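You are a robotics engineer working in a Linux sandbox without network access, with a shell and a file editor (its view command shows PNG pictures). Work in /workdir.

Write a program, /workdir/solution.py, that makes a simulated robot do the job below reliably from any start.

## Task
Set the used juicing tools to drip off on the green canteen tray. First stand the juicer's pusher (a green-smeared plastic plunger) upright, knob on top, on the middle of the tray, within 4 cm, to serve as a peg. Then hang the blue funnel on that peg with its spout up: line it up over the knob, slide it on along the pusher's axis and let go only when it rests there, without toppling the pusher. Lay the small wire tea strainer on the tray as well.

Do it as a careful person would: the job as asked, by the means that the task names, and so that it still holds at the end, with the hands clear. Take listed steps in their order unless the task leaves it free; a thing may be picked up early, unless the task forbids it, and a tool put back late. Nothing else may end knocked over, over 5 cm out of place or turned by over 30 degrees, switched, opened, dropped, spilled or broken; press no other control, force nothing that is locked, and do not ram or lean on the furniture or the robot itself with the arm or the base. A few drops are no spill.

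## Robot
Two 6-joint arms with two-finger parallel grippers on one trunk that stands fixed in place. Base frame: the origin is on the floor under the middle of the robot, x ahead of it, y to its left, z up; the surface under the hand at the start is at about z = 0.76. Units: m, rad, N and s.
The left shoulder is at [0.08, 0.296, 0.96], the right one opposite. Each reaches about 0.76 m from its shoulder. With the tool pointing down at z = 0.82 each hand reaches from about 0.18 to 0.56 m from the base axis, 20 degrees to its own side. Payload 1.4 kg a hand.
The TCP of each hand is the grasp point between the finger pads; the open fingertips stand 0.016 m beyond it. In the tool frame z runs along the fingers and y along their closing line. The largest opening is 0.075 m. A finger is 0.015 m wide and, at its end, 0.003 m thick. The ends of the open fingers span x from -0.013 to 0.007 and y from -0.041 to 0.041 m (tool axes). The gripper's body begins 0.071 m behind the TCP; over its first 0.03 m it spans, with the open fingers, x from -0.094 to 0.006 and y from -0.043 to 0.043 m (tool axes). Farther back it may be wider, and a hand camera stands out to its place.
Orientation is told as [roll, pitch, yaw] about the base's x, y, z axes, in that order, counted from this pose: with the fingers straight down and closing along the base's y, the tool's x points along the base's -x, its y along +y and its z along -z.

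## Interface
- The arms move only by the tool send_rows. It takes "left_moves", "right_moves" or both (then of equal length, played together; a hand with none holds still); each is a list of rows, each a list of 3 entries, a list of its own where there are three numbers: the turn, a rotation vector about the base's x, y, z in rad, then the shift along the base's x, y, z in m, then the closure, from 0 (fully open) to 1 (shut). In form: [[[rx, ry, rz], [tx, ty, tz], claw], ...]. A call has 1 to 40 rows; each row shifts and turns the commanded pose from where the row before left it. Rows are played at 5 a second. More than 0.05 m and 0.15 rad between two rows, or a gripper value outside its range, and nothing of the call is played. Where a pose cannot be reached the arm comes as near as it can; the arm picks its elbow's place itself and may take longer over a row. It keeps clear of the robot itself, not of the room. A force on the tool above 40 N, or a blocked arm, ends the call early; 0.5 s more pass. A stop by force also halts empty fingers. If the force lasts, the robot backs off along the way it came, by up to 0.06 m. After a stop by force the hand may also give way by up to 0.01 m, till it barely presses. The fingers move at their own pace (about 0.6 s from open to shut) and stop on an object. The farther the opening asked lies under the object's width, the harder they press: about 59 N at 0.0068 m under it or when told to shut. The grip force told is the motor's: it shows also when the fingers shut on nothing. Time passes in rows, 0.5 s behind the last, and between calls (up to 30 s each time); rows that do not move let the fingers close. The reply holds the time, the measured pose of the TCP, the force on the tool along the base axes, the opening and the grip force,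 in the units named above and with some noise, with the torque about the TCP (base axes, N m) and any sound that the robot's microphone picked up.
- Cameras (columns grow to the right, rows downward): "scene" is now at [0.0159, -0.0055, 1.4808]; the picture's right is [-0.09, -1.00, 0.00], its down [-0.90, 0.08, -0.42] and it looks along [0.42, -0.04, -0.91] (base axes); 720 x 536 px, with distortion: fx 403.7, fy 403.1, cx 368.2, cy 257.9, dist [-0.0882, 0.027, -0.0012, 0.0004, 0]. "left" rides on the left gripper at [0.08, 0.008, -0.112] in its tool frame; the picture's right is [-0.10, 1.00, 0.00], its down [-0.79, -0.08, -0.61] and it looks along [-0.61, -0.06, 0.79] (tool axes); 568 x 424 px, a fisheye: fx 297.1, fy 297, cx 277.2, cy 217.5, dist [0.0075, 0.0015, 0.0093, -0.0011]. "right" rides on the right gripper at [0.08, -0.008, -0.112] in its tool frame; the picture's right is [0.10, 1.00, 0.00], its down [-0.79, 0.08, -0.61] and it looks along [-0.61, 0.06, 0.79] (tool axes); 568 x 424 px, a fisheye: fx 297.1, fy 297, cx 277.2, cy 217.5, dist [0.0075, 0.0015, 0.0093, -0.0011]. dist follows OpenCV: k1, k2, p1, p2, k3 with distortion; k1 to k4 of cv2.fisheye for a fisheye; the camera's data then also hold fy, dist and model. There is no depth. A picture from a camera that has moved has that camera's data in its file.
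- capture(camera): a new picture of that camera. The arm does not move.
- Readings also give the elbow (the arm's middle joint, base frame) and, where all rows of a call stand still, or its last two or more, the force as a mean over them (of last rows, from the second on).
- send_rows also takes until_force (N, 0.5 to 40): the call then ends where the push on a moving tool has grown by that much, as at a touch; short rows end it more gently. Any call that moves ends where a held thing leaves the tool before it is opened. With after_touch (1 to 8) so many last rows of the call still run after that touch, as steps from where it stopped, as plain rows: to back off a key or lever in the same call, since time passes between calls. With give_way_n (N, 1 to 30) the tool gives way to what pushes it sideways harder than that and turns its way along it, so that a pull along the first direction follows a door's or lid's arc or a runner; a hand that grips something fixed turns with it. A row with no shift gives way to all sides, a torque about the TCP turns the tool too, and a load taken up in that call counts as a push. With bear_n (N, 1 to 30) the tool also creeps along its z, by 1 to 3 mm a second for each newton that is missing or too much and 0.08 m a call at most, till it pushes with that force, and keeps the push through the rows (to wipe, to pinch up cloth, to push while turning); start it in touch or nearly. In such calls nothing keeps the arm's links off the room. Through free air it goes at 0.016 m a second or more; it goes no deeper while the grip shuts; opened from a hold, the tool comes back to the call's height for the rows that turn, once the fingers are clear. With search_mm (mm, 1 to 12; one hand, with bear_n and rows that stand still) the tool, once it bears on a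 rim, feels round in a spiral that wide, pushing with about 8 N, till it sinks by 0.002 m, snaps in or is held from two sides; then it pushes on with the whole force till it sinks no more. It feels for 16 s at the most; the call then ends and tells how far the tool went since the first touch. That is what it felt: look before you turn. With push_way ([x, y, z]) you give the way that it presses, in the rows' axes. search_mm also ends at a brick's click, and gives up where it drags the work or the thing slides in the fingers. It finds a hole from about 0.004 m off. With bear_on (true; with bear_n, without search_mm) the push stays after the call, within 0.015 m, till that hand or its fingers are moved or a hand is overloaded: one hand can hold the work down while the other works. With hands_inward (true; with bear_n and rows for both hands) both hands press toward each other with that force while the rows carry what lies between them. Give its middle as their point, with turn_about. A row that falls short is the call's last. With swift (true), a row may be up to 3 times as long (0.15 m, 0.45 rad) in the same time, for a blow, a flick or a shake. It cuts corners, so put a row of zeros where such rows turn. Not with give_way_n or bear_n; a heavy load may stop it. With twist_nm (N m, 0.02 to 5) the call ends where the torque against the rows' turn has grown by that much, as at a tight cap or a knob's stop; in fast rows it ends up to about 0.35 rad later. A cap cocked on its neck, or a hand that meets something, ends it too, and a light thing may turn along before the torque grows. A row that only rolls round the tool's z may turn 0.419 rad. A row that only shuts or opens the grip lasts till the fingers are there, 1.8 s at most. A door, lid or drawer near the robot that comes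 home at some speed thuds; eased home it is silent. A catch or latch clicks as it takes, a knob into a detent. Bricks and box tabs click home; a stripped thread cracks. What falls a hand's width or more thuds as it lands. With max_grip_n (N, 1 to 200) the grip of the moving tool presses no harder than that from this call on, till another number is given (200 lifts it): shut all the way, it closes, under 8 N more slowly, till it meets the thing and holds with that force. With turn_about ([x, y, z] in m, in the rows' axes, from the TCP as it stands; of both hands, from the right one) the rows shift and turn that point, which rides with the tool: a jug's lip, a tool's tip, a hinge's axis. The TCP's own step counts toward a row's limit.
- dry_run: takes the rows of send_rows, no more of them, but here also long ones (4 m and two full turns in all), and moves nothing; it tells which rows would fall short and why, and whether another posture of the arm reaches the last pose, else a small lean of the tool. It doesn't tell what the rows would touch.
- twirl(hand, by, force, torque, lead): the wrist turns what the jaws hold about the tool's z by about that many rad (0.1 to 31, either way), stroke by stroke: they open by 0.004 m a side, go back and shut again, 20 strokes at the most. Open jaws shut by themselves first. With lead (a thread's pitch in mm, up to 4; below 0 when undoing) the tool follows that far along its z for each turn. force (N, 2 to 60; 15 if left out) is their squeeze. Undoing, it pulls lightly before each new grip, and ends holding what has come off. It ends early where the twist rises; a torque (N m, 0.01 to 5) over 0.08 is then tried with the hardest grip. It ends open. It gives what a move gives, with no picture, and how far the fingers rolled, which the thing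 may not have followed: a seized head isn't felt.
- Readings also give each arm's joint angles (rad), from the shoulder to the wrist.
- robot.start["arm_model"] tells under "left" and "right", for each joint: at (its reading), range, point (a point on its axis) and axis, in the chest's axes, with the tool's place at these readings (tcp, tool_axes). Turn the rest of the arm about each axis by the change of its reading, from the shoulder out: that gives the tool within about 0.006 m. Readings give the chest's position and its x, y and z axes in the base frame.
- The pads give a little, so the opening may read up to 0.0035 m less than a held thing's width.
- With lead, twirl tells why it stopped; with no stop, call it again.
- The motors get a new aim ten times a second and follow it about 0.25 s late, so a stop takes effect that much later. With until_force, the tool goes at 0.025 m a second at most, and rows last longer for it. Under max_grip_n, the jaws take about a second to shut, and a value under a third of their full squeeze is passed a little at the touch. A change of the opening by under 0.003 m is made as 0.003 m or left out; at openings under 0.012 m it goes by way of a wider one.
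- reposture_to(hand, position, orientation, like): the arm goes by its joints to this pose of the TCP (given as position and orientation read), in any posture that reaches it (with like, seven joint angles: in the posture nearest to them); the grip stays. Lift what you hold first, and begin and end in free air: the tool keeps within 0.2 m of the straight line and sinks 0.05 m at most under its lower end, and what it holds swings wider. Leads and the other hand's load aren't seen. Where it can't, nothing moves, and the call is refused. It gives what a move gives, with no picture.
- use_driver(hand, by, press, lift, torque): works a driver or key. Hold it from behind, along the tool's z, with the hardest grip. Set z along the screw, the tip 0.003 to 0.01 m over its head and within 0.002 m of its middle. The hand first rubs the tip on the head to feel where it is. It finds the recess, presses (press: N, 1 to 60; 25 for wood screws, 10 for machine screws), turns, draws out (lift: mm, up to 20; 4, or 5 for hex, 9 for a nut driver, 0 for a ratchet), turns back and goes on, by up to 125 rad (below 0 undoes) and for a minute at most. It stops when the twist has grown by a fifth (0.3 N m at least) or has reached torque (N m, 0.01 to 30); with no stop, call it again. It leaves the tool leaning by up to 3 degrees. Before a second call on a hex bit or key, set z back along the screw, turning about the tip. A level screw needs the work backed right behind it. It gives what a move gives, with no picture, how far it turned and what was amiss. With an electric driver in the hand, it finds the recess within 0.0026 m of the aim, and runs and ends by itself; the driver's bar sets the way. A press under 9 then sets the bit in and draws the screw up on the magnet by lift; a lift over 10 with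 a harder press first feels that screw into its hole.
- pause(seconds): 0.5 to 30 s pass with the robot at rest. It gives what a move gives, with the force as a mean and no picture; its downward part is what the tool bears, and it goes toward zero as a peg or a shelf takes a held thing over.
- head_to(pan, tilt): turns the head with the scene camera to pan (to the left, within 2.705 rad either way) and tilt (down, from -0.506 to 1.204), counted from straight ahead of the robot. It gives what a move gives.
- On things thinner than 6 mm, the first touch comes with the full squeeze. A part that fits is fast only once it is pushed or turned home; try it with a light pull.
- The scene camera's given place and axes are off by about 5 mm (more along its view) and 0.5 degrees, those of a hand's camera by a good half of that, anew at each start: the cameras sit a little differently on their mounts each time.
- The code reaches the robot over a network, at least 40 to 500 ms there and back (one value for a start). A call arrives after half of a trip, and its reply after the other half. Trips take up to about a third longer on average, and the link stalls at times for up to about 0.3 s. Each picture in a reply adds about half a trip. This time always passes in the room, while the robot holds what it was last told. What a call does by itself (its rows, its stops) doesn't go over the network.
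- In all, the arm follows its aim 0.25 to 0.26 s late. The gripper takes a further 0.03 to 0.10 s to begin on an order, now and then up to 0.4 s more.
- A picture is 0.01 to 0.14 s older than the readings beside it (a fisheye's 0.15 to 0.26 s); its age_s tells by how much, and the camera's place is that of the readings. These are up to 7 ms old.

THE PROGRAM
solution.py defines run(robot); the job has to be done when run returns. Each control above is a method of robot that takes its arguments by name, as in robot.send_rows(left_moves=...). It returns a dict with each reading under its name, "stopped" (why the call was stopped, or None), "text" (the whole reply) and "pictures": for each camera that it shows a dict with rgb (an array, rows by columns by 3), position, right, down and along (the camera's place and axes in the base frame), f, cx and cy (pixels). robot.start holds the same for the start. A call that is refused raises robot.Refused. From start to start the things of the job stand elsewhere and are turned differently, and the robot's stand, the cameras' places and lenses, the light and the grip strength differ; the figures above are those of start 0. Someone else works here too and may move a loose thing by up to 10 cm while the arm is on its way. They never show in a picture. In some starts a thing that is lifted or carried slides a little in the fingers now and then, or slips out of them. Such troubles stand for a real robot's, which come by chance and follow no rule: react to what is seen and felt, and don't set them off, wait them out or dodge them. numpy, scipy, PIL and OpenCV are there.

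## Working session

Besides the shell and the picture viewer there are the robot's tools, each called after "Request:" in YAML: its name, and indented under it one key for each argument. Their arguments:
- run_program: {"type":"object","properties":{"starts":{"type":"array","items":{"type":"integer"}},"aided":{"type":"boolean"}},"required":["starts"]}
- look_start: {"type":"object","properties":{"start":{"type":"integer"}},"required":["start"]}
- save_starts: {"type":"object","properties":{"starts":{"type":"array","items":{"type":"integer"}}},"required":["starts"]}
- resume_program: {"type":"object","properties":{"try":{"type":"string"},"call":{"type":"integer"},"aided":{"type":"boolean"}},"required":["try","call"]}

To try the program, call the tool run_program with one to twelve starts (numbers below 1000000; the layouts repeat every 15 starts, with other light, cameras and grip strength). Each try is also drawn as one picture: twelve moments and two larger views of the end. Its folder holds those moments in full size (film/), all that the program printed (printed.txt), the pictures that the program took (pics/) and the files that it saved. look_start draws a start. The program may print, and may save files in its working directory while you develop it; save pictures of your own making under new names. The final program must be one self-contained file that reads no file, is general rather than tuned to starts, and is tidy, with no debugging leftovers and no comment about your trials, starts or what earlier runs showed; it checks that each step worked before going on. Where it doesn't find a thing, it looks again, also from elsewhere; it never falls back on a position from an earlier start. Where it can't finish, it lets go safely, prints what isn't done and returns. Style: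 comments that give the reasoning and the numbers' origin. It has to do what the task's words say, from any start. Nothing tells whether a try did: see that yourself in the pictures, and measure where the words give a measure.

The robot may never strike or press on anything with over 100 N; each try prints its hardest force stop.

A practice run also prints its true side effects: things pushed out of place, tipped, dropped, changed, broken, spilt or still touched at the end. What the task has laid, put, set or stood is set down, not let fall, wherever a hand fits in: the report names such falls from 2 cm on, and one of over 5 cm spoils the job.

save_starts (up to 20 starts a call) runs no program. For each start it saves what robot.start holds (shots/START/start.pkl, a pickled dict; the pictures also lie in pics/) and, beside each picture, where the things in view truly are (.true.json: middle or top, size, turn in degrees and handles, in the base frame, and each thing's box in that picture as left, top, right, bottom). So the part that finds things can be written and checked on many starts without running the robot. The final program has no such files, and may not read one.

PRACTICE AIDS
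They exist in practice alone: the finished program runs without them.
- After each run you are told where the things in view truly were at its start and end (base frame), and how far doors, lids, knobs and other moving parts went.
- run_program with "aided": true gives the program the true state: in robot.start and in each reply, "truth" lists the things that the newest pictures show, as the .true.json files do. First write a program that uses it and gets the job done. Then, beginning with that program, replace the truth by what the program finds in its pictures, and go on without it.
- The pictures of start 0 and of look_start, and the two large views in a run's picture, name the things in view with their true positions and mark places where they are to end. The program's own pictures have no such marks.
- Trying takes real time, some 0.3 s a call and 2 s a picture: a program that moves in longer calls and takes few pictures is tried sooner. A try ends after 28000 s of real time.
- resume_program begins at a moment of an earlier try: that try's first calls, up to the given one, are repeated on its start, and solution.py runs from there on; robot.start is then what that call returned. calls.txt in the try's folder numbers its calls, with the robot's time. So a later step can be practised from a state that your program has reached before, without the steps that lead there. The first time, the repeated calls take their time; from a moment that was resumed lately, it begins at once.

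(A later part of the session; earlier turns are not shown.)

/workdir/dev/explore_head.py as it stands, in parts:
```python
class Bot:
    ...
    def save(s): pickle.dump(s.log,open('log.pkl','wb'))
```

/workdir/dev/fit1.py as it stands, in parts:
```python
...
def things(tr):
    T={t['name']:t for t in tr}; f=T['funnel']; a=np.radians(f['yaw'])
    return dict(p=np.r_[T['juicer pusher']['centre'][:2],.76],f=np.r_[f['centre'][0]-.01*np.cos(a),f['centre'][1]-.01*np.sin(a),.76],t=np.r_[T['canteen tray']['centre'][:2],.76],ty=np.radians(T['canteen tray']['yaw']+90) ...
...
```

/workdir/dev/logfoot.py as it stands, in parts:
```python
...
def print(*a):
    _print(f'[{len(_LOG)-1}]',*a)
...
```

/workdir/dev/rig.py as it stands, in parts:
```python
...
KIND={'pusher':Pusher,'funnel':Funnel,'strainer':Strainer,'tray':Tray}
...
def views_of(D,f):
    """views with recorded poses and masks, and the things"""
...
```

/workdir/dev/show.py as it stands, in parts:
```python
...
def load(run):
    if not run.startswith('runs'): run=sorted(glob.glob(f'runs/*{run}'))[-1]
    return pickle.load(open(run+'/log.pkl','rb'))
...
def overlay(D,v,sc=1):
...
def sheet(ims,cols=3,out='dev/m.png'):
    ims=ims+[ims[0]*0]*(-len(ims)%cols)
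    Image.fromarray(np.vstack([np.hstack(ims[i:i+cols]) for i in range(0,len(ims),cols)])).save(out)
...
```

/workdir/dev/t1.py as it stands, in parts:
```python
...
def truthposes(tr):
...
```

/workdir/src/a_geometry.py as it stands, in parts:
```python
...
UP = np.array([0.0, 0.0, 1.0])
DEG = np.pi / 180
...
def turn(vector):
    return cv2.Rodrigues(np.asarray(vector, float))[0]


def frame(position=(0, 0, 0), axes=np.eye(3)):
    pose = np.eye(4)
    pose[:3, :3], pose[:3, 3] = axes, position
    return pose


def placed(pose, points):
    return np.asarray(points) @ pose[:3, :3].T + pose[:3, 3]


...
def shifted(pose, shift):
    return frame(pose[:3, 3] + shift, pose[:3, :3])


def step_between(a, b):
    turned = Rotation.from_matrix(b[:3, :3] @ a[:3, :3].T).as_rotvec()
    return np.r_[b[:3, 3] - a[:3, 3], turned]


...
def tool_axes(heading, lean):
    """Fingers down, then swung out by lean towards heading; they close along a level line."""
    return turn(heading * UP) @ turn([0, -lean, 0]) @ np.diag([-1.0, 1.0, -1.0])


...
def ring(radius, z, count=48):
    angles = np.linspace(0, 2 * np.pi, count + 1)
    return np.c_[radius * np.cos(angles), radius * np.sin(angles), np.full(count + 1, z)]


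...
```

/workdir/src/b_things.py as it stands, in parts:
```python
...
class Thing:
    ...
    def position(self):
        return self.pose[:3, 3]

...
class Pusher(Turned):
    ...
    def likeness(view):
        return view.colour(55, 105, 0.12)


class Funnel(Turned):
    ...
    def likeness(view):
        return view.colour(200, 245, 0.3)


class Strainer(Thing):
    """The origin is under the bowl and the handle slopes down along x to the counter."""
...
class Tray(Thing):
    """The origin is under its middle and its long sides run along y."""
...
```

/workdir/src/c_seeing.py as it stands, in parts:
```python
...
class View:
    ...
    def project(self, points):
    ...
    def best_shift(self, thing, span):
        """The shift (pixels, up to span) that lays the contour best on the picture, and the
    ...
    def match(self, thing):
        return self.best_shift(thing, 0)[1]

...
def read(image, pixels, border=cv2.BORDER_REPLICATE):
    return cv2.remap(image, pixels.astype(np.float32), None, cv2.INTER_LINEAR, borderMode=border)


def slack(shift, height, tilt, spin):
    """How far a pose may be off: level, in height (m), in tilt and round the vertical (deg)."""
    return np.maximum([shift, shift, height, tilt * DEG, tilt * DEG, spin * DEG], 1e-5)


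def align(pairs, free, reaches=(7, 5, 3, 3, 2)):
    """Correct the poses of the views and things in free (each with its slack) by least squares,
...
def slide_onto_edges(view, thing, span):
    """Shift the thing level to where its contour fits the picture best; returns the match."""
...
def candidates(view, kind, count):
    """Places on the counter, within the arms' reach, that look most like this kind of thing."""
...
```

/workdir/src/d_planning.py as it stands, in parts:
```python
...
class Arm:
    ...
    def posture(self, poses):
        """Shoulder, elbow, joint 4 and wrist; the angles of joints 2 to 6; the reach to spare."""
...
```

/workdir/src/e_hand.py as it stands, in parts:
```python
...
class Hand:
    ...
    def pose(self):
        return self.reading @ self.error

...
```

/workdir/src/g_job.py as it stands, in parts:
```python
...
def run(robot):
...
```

```bash
cd /workdir && python3 dev/trk.py 006 | cut -c1-230
```

```text
== runs/006_start1 156 calls | 
   55 t=95.5 pusher on release [0.438, -0.091, 0.837]->[0.439, -0.093, 0.837] tilt 0
   78 t=141.5 funnel in left hand moved [-2. -2.  4.] w 0.0171->0.0171 tilt 1 at [0.431, -0.097, 1.005]
   109 t=187.3 pusher free moved [0.44, -0.096, 0.838]->[0.439, -0.093, 0.837] yaw 152.0->152.0 tilt 0
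   109 t=187.3 funnel on release [0.431, -0.102, 0.915]->[0.43, -0.097, 0.914] tilt 4
   127 t=226.2 strainer in left hand moved [-4.  0. 19.] w 0.0171->0.0171 tilt 24 at [0.293, 0.314, 0.803]
   149 t=263.5 strainer on release [0.404, 0.039, 0.79]->[0.405, 0.035, 0.788] tilt 3
   end pusher[ -1.  -3. 837.] tilt 0 funnel[-10.  -7. 914.] tilt 4 strainer[-35. 125. 788.] tilt 3
== runs/006_start6 74 calls | [7] the strainer was not found / [61] the strainer was not found / [64] the strainer was not found / [67] the strainer was not found / [70] the strainer was not found / [73] the strainer was not found
   27 t=43.9 pusher in left hand moved [-4.  7.  3.] w 0.0306->0.0306 tilt 2 at [0.493, -0.082, 0.874]
   55 t=75.1 pusher on release [0.491, -0.094, 0.838]->[0.493, -0.096, 0.837] tilt 0
   end pusher[  3.  -6. 837.] tilt 0 funnel[ 18. 319. 822.] tilt 0 strainer[-161.  455.  784.] tilt 0
== runs/006_start7 187 calls | [7] the strainer was not found / [10] the strainer was not found / [13] the strainer was not found / [73] the funnel is not where it was / [186] not done
   38 t=56.1 pusher in left hand moved [20.  1.  2.] w 0.0305->0.0309 tilt 5 at [0.382, -0.172, 0.858]
   70 t=97.0 funnel free moved [0.362, 0.147, 0.822]->[0.407, 0.106, 0.822] yaw 86.0->89.0 tilt 0
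   100 t=138.2 funnel in right hand moved [-1. 13. -6.] w 0.0165->0.0165 tilt 2 at [0.383, -0.17, 1.01]
   128 t=165.8 pusher free moved [0.396, -0.191, 0.838]->[0.393, -0.193, 0.837] yaw 94.0->94.0 tilt 0
   128 t=165.8 funnel on release [0.398, -0.18, 0.915]->[0.391, -0.184, 0.914] tilt 4
   156 t=204.9 strainer in left hand moved [-7. 15.  6.] w 0.0169->0.0169 tilt 4 at [0.43, -0.033, 0.829]
   183 t=232.4 strainer on release [0.422, -0.048, 0.792]->[0.422, -0.048, 0.788] tilt 3
   end pusher[  3.  -3. 837.] tilt 0 funnel[  1.   6. 914.] tilt 4 strainer[ 32. 142. 788.] tilt 3
== runs/006_start8 176 calls | [161] the left arm was stopped: stopped in row 8 (left hand): the force on the tool passed its limit at 40 N (the readings are from after the stop); the commanded pose is now the measured one / [166]
   30 t=55.0 pusher in left hand moved [10.  9. -7.] w 0.0307->0.0307 tilt 2 at [0.39, -0.164, 0.873]
   80 t=140.9 funnel in left hand moved [ 25.   3. -11.] w 0.0166->0.0166 tilt 7 at [0.385, -0.171, 1.001]
   116 t=192.8 funnel on release [0.395, -0.208, 0.915]->[0.393, -0.206, 0.914] tilt 3
   140 t=240.5 strainer in left hand moved [10. 27. 26.] w 0.0169->0.0169 tilt 8 at [0.422, -0.026, 0.814]
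   144 t=245.0 strainer in left hand moved [-26. -10. -23.] w 0.0169->0.0169 tilt 11 at [0.409, -0.021, 0.812]
   160 t=268.8 strainer on release [0.411, -0.043, 0.79]->[0.411, -0.039, 0.788] tilt 3
   161 t=271.8 strainer free moved [0.411, -0.039, 0.788]->[0.414, -0.044, 0.788] yaw -14.0->-14.0 tilt 3
   end pusher[  3.  -7. 837.] tilt 0 funnel[  3. -16. 914.] tilt 3 strainer[ 26. 145. 788.] tilt 3
== runs/006_start9 128 calls | [115] the pusher was not found / [118] the pusher was not found / [121] the pusher was not found / [124] the pusher was not found / [127] the pusher was not found / [127] not done
   26 t=40.0 pusher in left hand moved [4. 1. 1.] w 0.0306->0.0306 tilt 2 at [0.39, -0.181, 0.871]
   54 t=68.7 pusher on release [0.393, -0.196, 0.838]->[0.395, -0.198, 0.837] tilt 0
   76 t=105.2 funnel in left hand moved [ 4. -2.  0.] w 0.0165->0.0165 tilt 0 at [0.384, -0.19, 1.005]
   109 t=137.9 funnel on release [0.386, -0.199, 0.914]->[0.384, -0.198, 0.914] tilt 3
   end pusher[  5.  -8. 837.] tilt 0 funnel[ -6.  -8. 914.] tilt 3 strainer[-130.  357.  784.] tilt 0
== runs/006_start10 168 calls | 
   27 t=49.8 pusher in left hand moved [ 4. -6.  2.] w 0.0304->0.0304 tilt 1 at [0.413, -0.091, 0.87]
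   78 t=129.3 funnel in left hand moved [ 3. -9.  4.] w 0.0167->0.0167 tilt 0 at [0.405, -0.106, 1.004]
   113 t=175.5 funnel on release [0.415, -0.102, 0.914]->[0.413, -0.1, 0.914] tilt 4
   141 t=226.8 strainer in left hand moved [ 3. -4.  3.] w 0.0169->0.0169 tilt 2 at [0.414, 0.033, 0.829]
   161 t=252.3 strainer on release [0.418, 0.041, 0.79]->[0.419, 0.04, 0.788] tilt 3
   end pusher[  3.  -5. 837.] tilt 0 funnel[ -1. -13. 914.] tilt 4 strainer[  5. 127. 788.] tilt 3
== runs/006_start11 175 calls | [165] the strainer was not found / [168] the strainer was not found / [171] the strainer was not found / [174] the strainer was not found / [174] not done
   23 t=38.5 pusher in left hand moved [3. 5. 0.] w 0.0307->0.0307 tilt 1 at [0.435, -0.131, 0.872]
   75 t=111.1 funnel in left hand moved [5. 1. 1.] w 0.0163->0.0163 tilt 0 at [0.439, -0.138, 1.005]
   110 t=150.8 funnel on release [0.447, -0.149, 0.915]->[0.447, -0.147, 0.915] tilt 4
   136 t=194.3 strainer in left hand moved [-3.  8.  2.] w 0.0168->0.0168 tilt 1 at [0.457, 0.015, 0.829]
   159 t=220.2 strainer on release [0.455, 0.004, 0.791]->[0.455, 0.002, 0.788] tilt 3
   end pusher[ -1.  -3. 837.] tilt 0 funnel[  7.  -7. 915.] tilt 4 strainer[ 15. 142. 788.] tilt 3
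== runs/006_start12 170 calls | [110] the strainer is not where it was
   23 t=44.8 pusher in left hand moved [2. 3. 6.] w 0.0306->0.0306 tilt 4 at [0.486, -0.186, 0.867]
   77 t=126.1 funnel in right hand moved [-8. 11. -1.] w 0.0168->0.0168 tilt 1 at [0.476, -0.187, 1.012]
   100 t=152.5 funnel on release [0.489, -0.201, 0.915]->[0.484, -0.202, 0.914] tilt 4
   107 t=166.3 strainer free moved [0.351, 0.199, 0.784]->[0.379, 0.147, 0.784] yaw -87.0->-85.0 tilt 3
   137 t=216.9 strainer in left hand moved [-4. -2.  1.] w 0.017->0.017 tilt 6 at [0.464, -0.039, 0.832]
   163 t=249.2 strainer on release [0.468, -0.046, 0.789]->[0.468, -0.048, 0.788] tilt 3
   end pusher[ -5.  -2. 837.] tilt 0 funnel[ -6. -12. 914.] tilt 4 strainer[-22. 142. 788.] tilt 3
== runs/006_start13 174 calls | [164] the strainer was not found / [167] the strainer was not found / [170] the strainer was not found / [173] the strainer was not found / [173] not done
   24 t=37.1 pusher in left hand moved [-3. 10.  5.] w 0.0304->0.0304 tilt 2 at [0.446, -0.126, 0.874]
   53 t=67.8 pusher on release [0.442, -0.144, 0.838]->[0.444, -0.148, 0.837] tilt 0
   77 t=105.5 funnel in left hand moved [ 5.  7. -1.] w 0.0166->0.0166 tilt 2 at [0.44, -0.149, 1.003]
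   105 t=132.6 funnel on release [0.437, -0.156, 0.914]->[0.435, -0.152, 0.914] tilt 4
   131 t=172.9 strainer in left hand moved [ 5. 15. 11.] w 0.017->0.017 tilt 7 at [0.456, 0.019, 0.815]
   135 t=175.3 strainer in left hand moved [-9. -4. -9.] w 0.017->0.0168 tilt 6 at [0.455, 0.022, 0.812]
   158 t=201.7 strainer on release [0.463, 0.004, 0.788]->[0.462, 0.001, 0.788] tilt 3
   end pusher[  4.  -8. 837.] tilt 0 funnel[ -5. -12. 914.] tilt 4 strainer[ 22. 141. 788.] tilt 3
== runs/006_start14 173 calls | 
   25 t=39.9 pusher in left hand moved [-0. -1.  4.] w 0.0306->0.0306 tilt 1 at [0.381, -0.141, 0.877]
   75 t=102.4 funnel in left hand moved [-0. -3.  6.] w 0.0165->0.0165 tilt 1 at [0.39, -0.153, 1.006]
   113 t=140.6 funnel on release [0.405, -0.149, 0.915]->[0.402, -0.148, 0.915] tilt 4
   137 t=177.6 strainer in left hand moved [ 1. -5.  5.] w 0.0171->0.0171 tilt 4 at [0.408, 0.021, 0.842]
   end pusher[  4.  -4. 837.] tilt 0 funnel[ 12.  -8. 915.] tilt 4 strainer[ 26. 130. 788.] tilt 3
```

```bash
cd /workdir && for s in 6 7; do echo == $s; python3 dev/show.py 006_start$s ev 0 12 | cut -c1-200; done; python3 dev/show.py 006_start6 fits 0 ; cp dev/m.png /tmp/m6.png;  python3 dev/show.py 006_start7 fits 0; python3 -c "
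from PIL import Image
import numpy as np
Image.fromarray(np.vstack([np.array(Image.open('/tmp/m6.png')),np.array(Image.open('dev/m.png'))])).save('dev/m.png')"
```

```text
== 6
7 FIT0 survey f[0, 2, 0] p[0, 4, 0] sup t1.0 f0.97 p0.94 | t0.87 f0.97 p0.93 | t1.0 f0.95 p0.89
7 evidence funnel [0.499 0.235 0.76 ] [0.7  0.75 0.69]
7 evidence pusher [0.736 0.203 0.76 ] [0.69 0.6  0.56]
7 evidence strainer [0.328 0.318 0.76 ] [0.1  0.27 0.02]
7 evidence strainer [0.895 0.382 0.76 ] [0.   0.   0.04]
7 evidence strainer [0.604 0.668 0.76 ] [0.3  0.02 0.  ]
7 lid -0.051 0.434
10 FIT1 survey f[0, 0, 0] p[1, 2, 0] s[0, -1, 0] sup t0.99 f0.97 p0.94 s0.9 | t0.87 f0.98 p0.88 s0.8 | t0.98 f0.95 p0.94 s0.22
10 evidence funnel [0.499 0.234 0.76 ] [0.7  0.7  0.68]
10 evidence pusher [0.735 0.201 0.76 ] [0.68 0.56 0.55]
10 evidence strainer [0.329 0.316 0.76 ] [0.06 0.34 0.01]
10 plan left 0.038 0.094 lean 60 head -10 -10
10 route [[0.251, 0.341, 1.07], [0.58, 0.21, 1.031], [0.69, 0.21, 0.961]] 0.021
== 7
7 FIT0 survey t[-2, 3, 0] f[-1, 3, 0] p[0, 3, 0] sup t0.92 f0.92 p0.8 | t0.93 f0.96 p0.86 | t0.98 f0.89 p0.82
7 evidence funnel [0.361 0.14  0.76 ] [0.68 0.69 0.77]
7 evidence pusher [0.517 0.145 0.76 ] [0.6  0.37 0.65]
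7 evidence strainer [0.249 0.117 0.76 ] [0.13 0.22 0.09]
7 evidence strainer [0.191 0.253 0.76 ] [0.03 0.05 0.12]
7 evidence strainer [0.688 0.549 0.76 ] [0.03 0.22 0.  ]
7 lid -0.049 0.433
10 FIT1 survey t[-2, 3, 0] f[0, 3, 0] p[1, 2, 0] sup t0.91 f0.92 p0.83 | t0.93 f0.97 p0.83 | t0.97 f0.91 p0.78
10 evidence funnel [0.362 0.14  0.76 ] [0.67 0.74 0.78]
10 evidence pusher [0.518 0.145 0.76 ] [0.6  0.49 0.65]
10 evidence strainer [0.25  0.118 0.76 ] [0.14 0.2  0.05]
10 evidence strainer [0.766 0.662 0.76 ] [0.   0.   0.11]
10 evidence strainer [0.73 0.38 0.76] [0.09 0.03 0.  ]
```

View /workdir/dev/m.png

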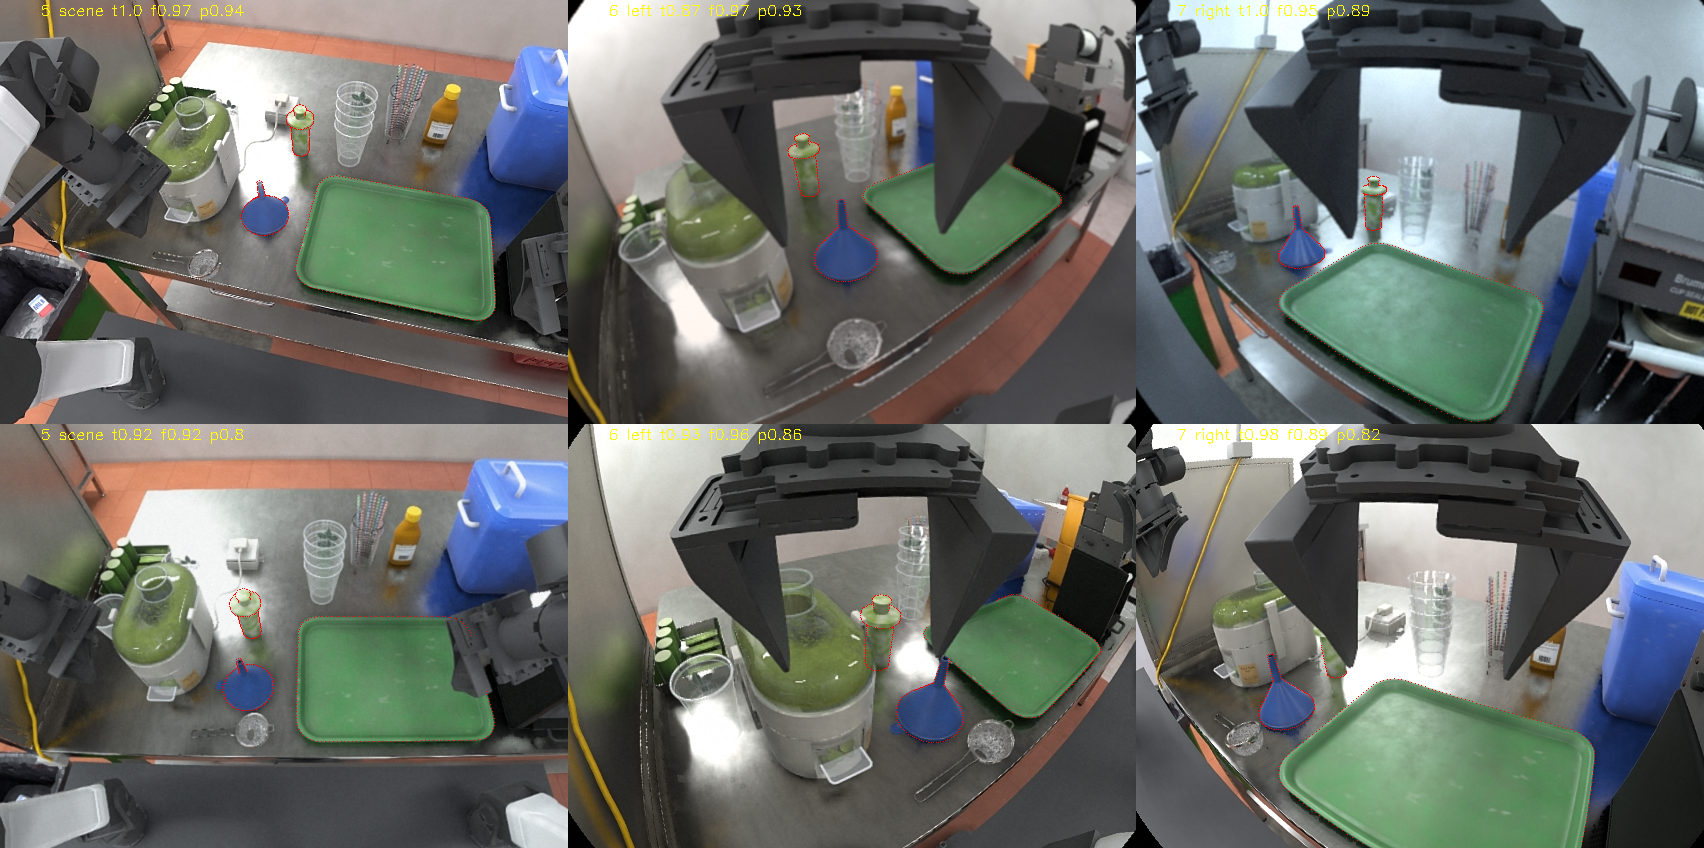

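```bash
cd /workdir && nproc && cat > dev/t8.py <<'E'
"""strainer hypotheses in all recorded surveys: features of true and false ones"""
exec(open('dev/rig.py').read())
from multiprocessing import Pool
cv2.setNumThreads(1)
def truth_at(D,call):
    T={}
    for i in range(call+1): T.update(truthposes(D['log'][i][2].get('truth',[])))
    return T
def glitter(view,t):
    L=Strainer.likeness(view); P=t.pose@t.plane
    ins=view.project(placed(P,np.r_[ring(.01,-.01,8),ring(.022,-.008,16)])); out=view.project(placed(P,ring(.05,-.012,24)))
    u=read(view.usable,ins[None],cv2.BORDER_CONSTANT)[0].mean()
    return u*(read(L,ins[None])[0].mean()-read(L,out[None])[0].mean())
def one(run):
    D=load(run); res=[]; seen=0; last=-99
    for f in D['fits']:
        if f['tag']!='survey' or 'hands' not in f or not f['hands']: continue
        if f['call']-last<5: last=f['call']; continue
        last=f['call']
        job,V=views_of(D,f); job.things.pop(Strainer,None); views=list(V.values()); T=truth_at(D,f['call'])['strainer']
        for vi,view in enumerate(views):
            for k,point in enumerate(candidates(view,Strainer,5)):
                g=[Strainer(frame(point-Strainer.middle,turn(s*UP))) for s in np.arange(0,360,8)*DEG]
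                m=[slide_onto_edges(view,x,9) for x in g]; t=g[int(np.argmax(m))]
                align([(v,t) for v in views],{t:slack(.02,0,0,8)},(10,5,3,2))
                d=step_between(T,t.pose)
                res.append(dict(run=run[5:],call=f['call'],vi=vi,k=k,err=norm(d[:2]),ang=abs(d[5])/DEG,pos=t.position,tray=T[1,3]<.1,
                    m=[v.match(t) for v in views],g=[glitter(v,t) for v in views],d=[norm(v.position-t.position) for v in views]))
    return res
if __name__=='__main__':
    with Pool(4) as p: R=sum(p.map(one,sorted(glob.glob('runs/00[6-9]*')+glob.glob('runs/01*'))),[])
    pickle.dump(R,open('/tmp/R.pkl','wb'))
E
time python3 dev/t8.py; cat > /tmp/a.py <<'E'
import pickle,numpy as np,itertools
np.set_printoptions(suppress=True,precision=2,linewidth=200)
R=pickle.load(open('/tmp/R.pkl','rb'))
for key,g in itertools.groupby(R,lambda r:(r['run'],r['call'])):
    g=list(g); sc=lambda r:sum(r['m'])+sum(r['g'])
    t=sorted([r for r in g if r['err']<.015],key=lambda r:-sc(r)); f=sorted([r for r in g if r['err']>=.03],key=lambda r:-sc(r))
    s=lambda r:f"{sc(r):.2f} m{np.array(r['m'])} g{np.array(r['g'])}"
    print(key[0][4:],key[1],'T' if g[0]['tray'] else ' ',(s(t[0])+f" a{t[0]['ang']:.0f} "+''.join(f"{'hlr'[r['vi']]}{r['k']}" for r in t)) if t else 'MISS','|',s(f[0]),f[0]['pos'][:2])
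E
python3 /tmp/a.py
```

```text
2
start1 7   1.54 m[0.14 0.51 0.08] g[0.22 0.43 0.16] a0 l0r2h3 | 0.83 m[0.01 0.09 0.01] g[0.28 0.26 0.18] [0.43 0.15]
start1 61   1.59 m[0.15 0.49 0.1 ] g[0.23 0.44 0.19] a0 r3l0h4 | 0.70 m[0.01 0.01 0.16] g[0.21 0.18 0.14] [0.36 0.4 ]
start1 115   1.56 m[0.16 0.49 0.06] g[0.22 0.4  0.23] a0 l0 | 0.67 m[0.04 0.15 0.  ] g[ 0.22  0.27 -0.  ] [0.74 0.28]
start1 155 T 1.67 m[0.27 0.13 0.06] g[0.52 0.43 0.26] a0 l0h0r2 | 0.64 m[0.02 0.02 0.17] g[0.06 0.24 0.13] [ 0.24 -0.19]
start10 7   1.37 m[0.18 0.47 0.12] g[0.11 0.34 0.14] a0 r0l0 | 0.55 m[0.02 0.14 0.  ] g[ 0.19  0.25 -0.05] [0.76 0.29]
start10 61   1.40 m[0.18 0.49 0.17] g[0.1  0.34 0.11] a1 l0r0 | 0.64 m[0.   0.01 0.13] g[0.2  0.09 0.21] [0.36 0.41]
start10 119   1.44 m[0.2  0.47 0.19] g[0.1  0.37 0.11] a0 l0r1 | 0.95 m[0.12 0.04 0.36] g[ 0.14  0.3  -0.  ] [ 0.24 -0.27]
start10 167 T 1.75 m[0.45 0.13 0.12] g[0.51 0.39 0.17] a1 h0l0r0 | 0.67 m[0.08 0.15 0.  ] g[0.08 0.36 0.  ] [0.69 0.3 ]
start11 7   1.29 m[0.21 0.41 0.1 ] g[0.19 0.26 0.12] a0 l0h4 | 0.76 m[0.17 0.01 0.  ] g[0.26 0.33 0.  ] [0.82 0.63]
start11 55   1.38 m[0.21 0.42 0.17] g[0.2  0.25 0.13] a0 l2 | 0.78 m[0.15 0.   0.  ] g[0.29 0.33 0.  ] [0.82 0.63]
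start11 116   1.36 m[0.2  0.38 0.16] g[0.19 0.26 0.17] a0 l1 | 0.83 m[0.12 0.06 0.  ] g[0.3  0.35 0.  ] [0.82 0.63]
start11 165 T 1.03 m[0.14 0.   0.03] g[0.62 0.   0.24] a1 h0r3 | 0.78 m[0.12 0.04 0.  ] g[0.32 0.3  0.  ] [0.83 0.63]
start12 7   1.48 m[0.25 0.3  0.15] g[0.27 0.33 0.18] a0 r1l1h3 | 0.74 m[0.1  0.05 0.17] g[0.1  0.31 0.01] [ 0.28 -0.26]
start12 52   1.56 m[0.27 0.33 0.16] g[0.29 0.34 0.17] a0 l0h2r1 | 0.81 m[0.1  0.07 0.19] g[0.12 0.31 0.02] [ 0.28 -0.27]
start12 106   1.56 m[0.24 0.36 0.21] g[0.27 0.31 0.17] a0 l2 | 1.02 m[0.06 0.   0.04] g[ 0.56 -0.    0.36] [ 0.87 -0.27]
start12 115   0.79 m[0.13 0.09 0.01] g[0.21 0.19 0.16] a115 l3 | 0.70 m[0.1  0.04 0.19] g[0.03 0.32 0.01] [ 0.28 -0.25]
start12 169 T 1.10 m[0.19 0.02 0.08] g[0.7  0.   0.11] a1 h0l1r2 | 1.08 m[0.07 0.05 0.03] g[0.5  0.07 0.37] [ 0.87 -0.27]
start13 7   1.11 m[0.16 0.36 0.15] g[0.16 0.2  0.09] a0 l2r2 | 0.83 m[0.12 0.02 0.09] g[ 0.21  0.4  -0.01] [0.79 0.61]
start13 59   1.17 m[0.17 0.35 0.16] g[0.18 0.22 0.09] a0 r2l3 | 0.90 m[0.1  0.09 0.02] g[0.4  0.16 0.13] [0.77 0.61]
start13 111   1.15 m[0.14 0.35 0.17] g[0.18 0.19 0.12] a0 l3r2 | 0.81 m[0.04 0.04 0.08] g[0.43 0.   0.22] [ 0.81 -0.23]
start13 164 T 1.03 m[0.04 0.01 0.24] g[0.58 0.08 0.09] a0 r2h0 | 1.12 m[0.06 0.   0.08] g[0.39 0.34 0.25] [ 0.81 -0.23]
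start14 7   1.46 m[0.21 0.43 0.36] g[0.33 0.02 0.12] a0 r4 | 0.78 m[0.04 0.01 0.17] g[0.16 0.1  0.3 ] [0.31 0.36]
start14 59   MISS | 0.88 m[0.12 0.07 0.07] g[0.22 0.35 0.05] [0.74 0.61]
start14 119   MISS | 0.80 m[0.07 0.08 0.08] g[ 0.27  0.33 -0.03] [0.74 0.61]
start14 172 T 1.67 m[0.4  0.09 0.2 ] g[0.57 0.29 0.13] a1 l0r0h0 | 1.05 m[0.03 0.05 0.12] g[0.35 0.47 0.02] [0.74 0.63]
start6 7   1.33 m[0.24 0.37 0.02] g[0.21 0.33 0.16] a0 l1 | 0.66 m[0.11 0.01 0.  ] g[0.38 0.15 0.  ] [0.85 0.46]
start6 61   1.26 m[0.24 0.38 0.04] g[0.21 0.25 0.14] a0 l1 | 0.73 m[0.05 0.01 0.06] g[0.25 0.08 0.28] [0.42 0.41]
start7 7   1.19 m[0.17 0.27 0.08] g[0.22 0.28 0.16] a1 l0r0h3 | 0.76 m[0.05 0.07 0.1 ] g[ 0.22 -0.    0.33] [ 0.75 -0.27]
start7 69   1.71 m[0.19 0.41 0.35] g[0.23 0.33 0.19] a0 r0l1h4 | 0.71 m[0.01 0.01 0.04] g[ 0.3   0.35 -0.  ] [0.72 0.59]
start7 78   1.50 m[0.18 0.39 0.3 ] g[0.23 0.28 0.12] a1 l1r0 | 0.59 m[0.03 0.11 0.16] g[ 0.05 -0.    0.24] [0.21 0.34]
start7 134   1.57 m[0.18 0.43 0.28] g[0.23 0.29 0.15] a0 l0r0 | 0.71 m[0.02 0.01 0.17] g[0.18 0.05 0.28] [0.32 0.3 ]
start8 7   1.37 m[0.16 0.4  0.17] g[0.22 0.29 0.12] a1 l0r1h4 | 0.66 m[0.03 0.01 0.14] g[0.14 0.04 0.3 ] [0.33 0.31]
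start8 61   1.48 m[0.18 0.39 0.25] g[0.23 0.3  0.13] a0 r0l1 | 0.88 m[0.02 0.06 0.14] g[ 0.44  0.41 -0.19] [0.74 0.59]
start8 122   1.52 m[0.18 0.41 0.24] g[0.23 0.3  0.15] a0 r1l0 | 0.69 m[0.01 0.01 0.36] g[0.17 0.13 0.  ] [0.8  0.63]
start8 166 T 1.07 m[0.14 0.02 0.08] g[0.59 0.06 0.17] a1 h0l0r1 | 0.76 m[0.19 0.03 0.25] g[0.08 0.05 0.15] [0.2  0.26]
start9 7   1.42 m[0.08 0.29 0.32] g[0.26 0.34 0.13] a1 l1r1 | 0.64 m[0.03 0.01 0.13] g[0.19 0.03 0.25] [0.32 0.31]
start9 60   1.34 m[0.09 0.27 0.28] g[0.28 0.32 0.09] a1 l1r2 | 0.62 m[0.02 0.02 0.12] g[0.22 0.02 0.22] [0.32 0.3 ]
start9 115   1.20 m[0.11 0.23 0.23] g[0.26 0.3  0.06] a1 l1 | 0.62 m[0.07 0.04 0.01] g[0.37 0.1  0.05] [0.57 0.4 ]
real	1m25.145s
user	2m44.481s
sys	0m0.477s
```

```bash
cd /workdir && cat > /tmp/a.py <<'E'
exec(open('dev/show.py').read().split("if __name__=='__main__':\n    D=load")[0])
ims=[]
for run,call in(('006_start14',59),('006_start12',115),('006_start11',165)):
    D=load(run); f=next(f for f in D['fits'] if f['call']==call); ims+=[overlay(D,v) for v in f['views']]
sheet(ims)
E
python3 /tmp/a.py
```

```text
(no output)
```

View /workdir/dev/m.png

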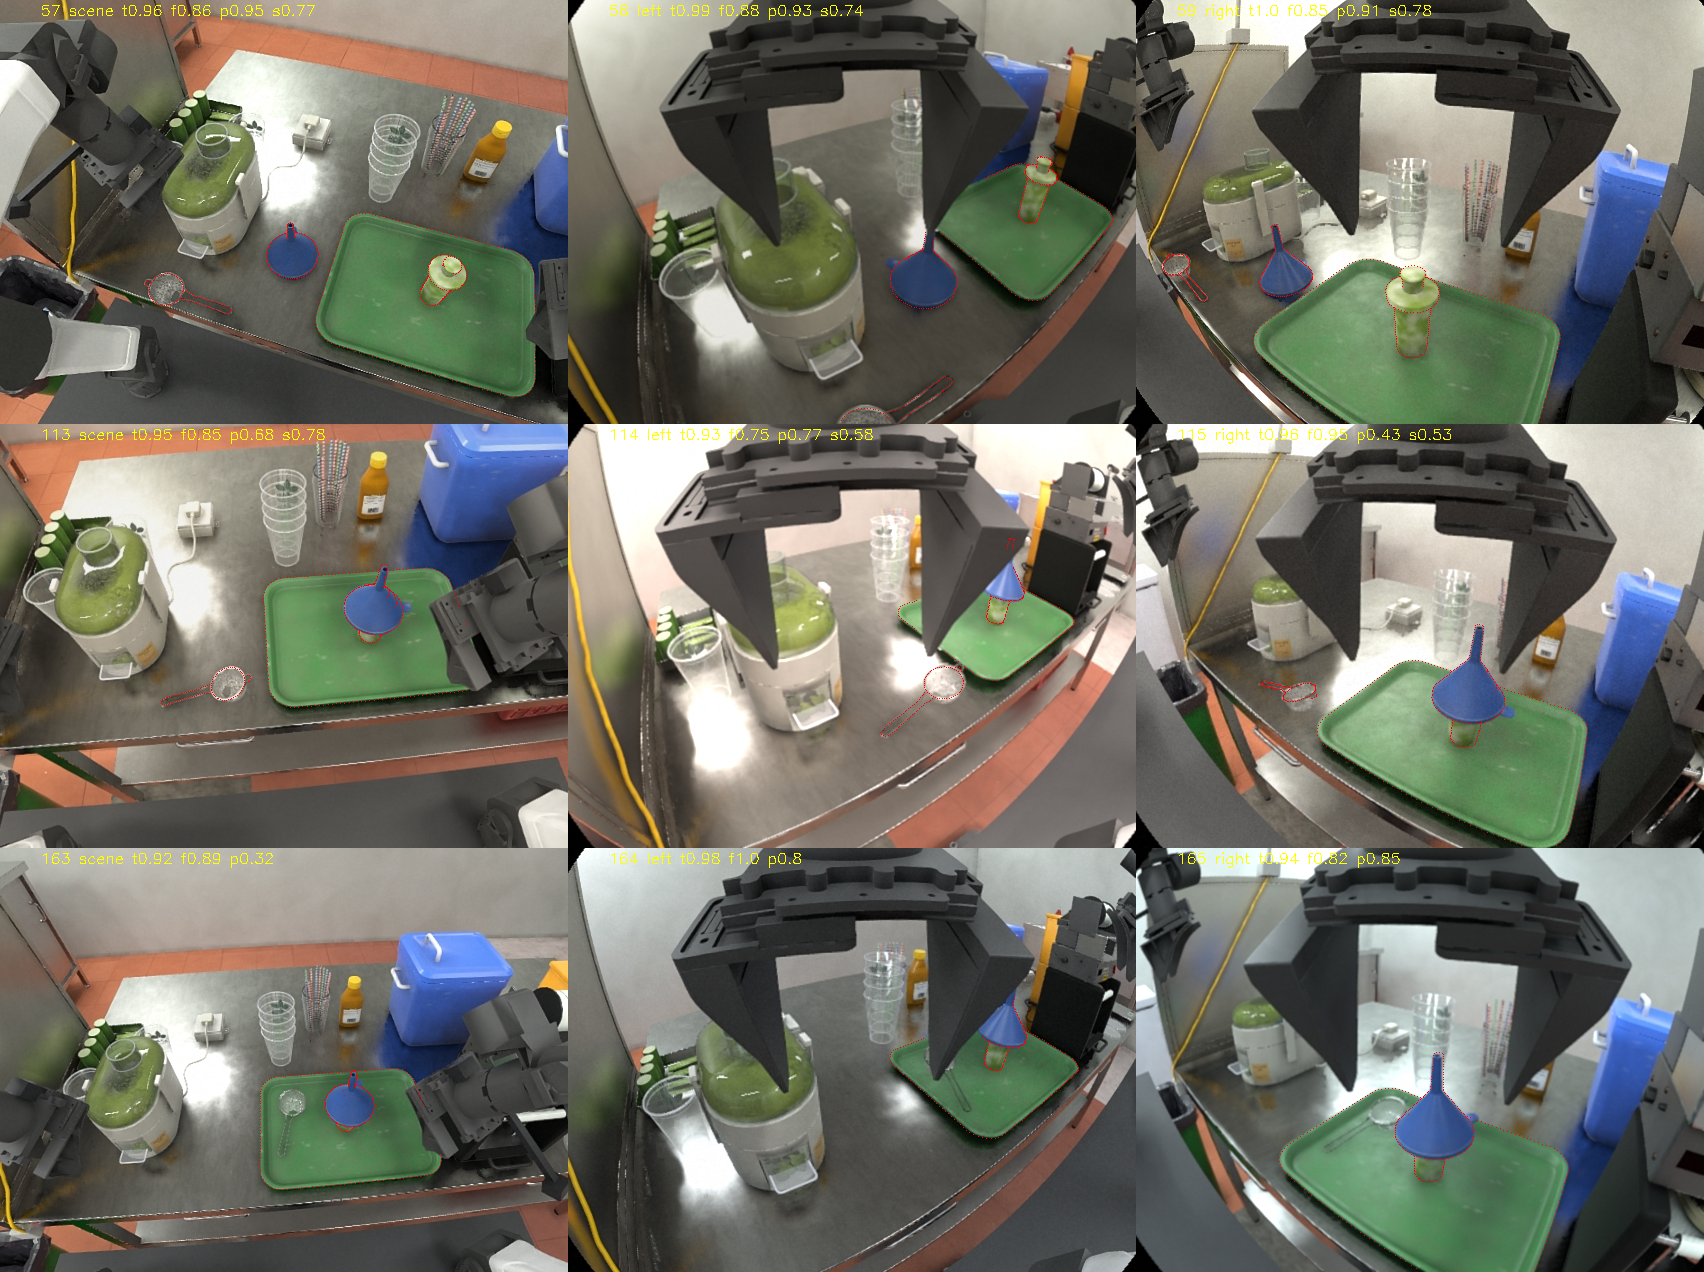

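```bash
cd /workdir && cat > /tmp/a.py <<'E'
exec(open('dev/rig.py').read())
import collections
S=collections.defaultdict(list)
for run in sorted(glob.glob('runs/006*')):
    D=load(run); n=0
    for f in D['fits']:
        if f['tag'].startswith('watch'): continue
        job,V=views_of(D,f); T=job.things
        S['tray head'].append(V['scene'].match(T[Tray]))
        t=Tray(shifted(T[Tray].pose,[.035,.035,0])); S['tray moved'].append(V['scene'].best_shift(t,4)[1])
        if f['tag'].startswith('follow'):
            k=KIND[f['tag'].split()[1]]; own=list(V.values())[0]
            S['own '+k.name].append(own.match(T[k]))
            if k is Funnel and T[k].position[1]<0:
                S['peg max'].append(max(v.match(T[Pusher]) for v in V.values()))
                T[Pusher].pose=shifted(T[Pusher].pose,[.02,.03,0]); S['peg false'].append(max(v.match(T[Pusher]) for v in V.values()))
for k,v in S.items(): print(k,len(v),np.percentile(v,[0,5,25,50,75,95,100]).round(2))
h=job.hands
for side,p,hd,ln in [(0,(.25,.35,1.07),-25,18),(1,(.24,-.24,1.07),25,28),(0,(.23,.3,1.0),-10,3),(0,(.24,.22,1.02),10,5),(0,(.24,.24,1.04),10,8),(1,(.27,-.1,1.07),40,15),(1,(.25,-.12,1.07),30,15),(0,(.28,.12,1.08),-5,22),(1,(.25,-.25,1.06),0,15),(0,(.25,.18,1.06),-20,15)]:
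    h[side].error=np.eye(4); P=frame(p,tool_axes(hd*DEG,ln*DEG)); j,a,s=h[side].arm.posture(P[None]); print(side,p,hd,ln,(h[side].arm.half_ranges-abs(a-h[side].arm.centres)).round(2),s.round(3))
for i in range(15):
    s=pickle.load(open(f'shots/{i}/start.pkl','rb')); print(s['head pan, tilt'],end=' ')
E
python3 /tmp/a.py
```

```text
tray head 149 [0.43 0.66 0.72 0.77 0.79 0.81 0.82]
tray moved 149 [0.02 0.03 0.04 0.05 0.06 0.11 0.2 ]
own pusher 30 [0.64 0.66 0.7  0.73 0.77 0.8  0.8 ]
own funnel 36 [0.43 0.44 0.5  0.55 0.7  0.78 0.78]
peg max 27 [0.51 0.53 0.57 0.6  0.62 0.65 0.66]
peg false 27 [0.08 0.09 0.13 0.15 0.18 0.24 0.25]
own strainer 24 [0.39 0.52 0.65 0.72 0.85 0.86 0.87]
0 (0.25, 0.35, 1.07) -25 18 [[1.23 1.35 0.03 1.33 1.36]] [0.131]
1 (0.24, -0.24, 1.07) 25 28 [[1.02 1.19 0.23 1.47 1.93]] [0.16]
0 (0.23, 0.3, 1.0) -10 3 [[1.27 1.09 0.15 1.53 1.91]] [0.181]
0 (0.24, 0.22, 1.02) 10 5 [[1.34 1.22 0.1  1.49 1.54]] [0.155]
0 (0.24, 0.24, 1.04) 10 8 [[1.29 1.27 0.06 1.48 1.61]] [0.146]
1 (0.27, -0.1, 1.07) 40 15 [[1.59 1.36 0.1  1.52 2.  ]] [0.083]
1 (0.25, -0.12, 1.07) 30 15 [[1.49 1.46 0.1  1.48 1.83]] [0.098]
0 (0.28, 0.12, 1.08) -5 22 [[1.5  1.41 0.12 1.31 1.45]] [0.091]
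1 (0.25, -0.25, 1.06) 0 15 [[1.24 1.31 0.09 1.47 1.81]] [0.138]
0 (0.25, 0.18, 1.06) -20 15 [[1.34 1.39 0.12 1.48 1.85]] [0.126]
[-0.089, 1.134] [0.089, 1.049] [-0.145, 1.07] [0.056, 0.965] [0.077, 0.923] [0.049, 0.866] [0.23, 0.965] [0.0, 1.009] [-0.003, 1.033] [-0.201, 1.025] [0.086, 1.0] [-0.093, 0.881] [-0.105, 1.004] [0.157, 0.965] [0.297, 0.983] 
```

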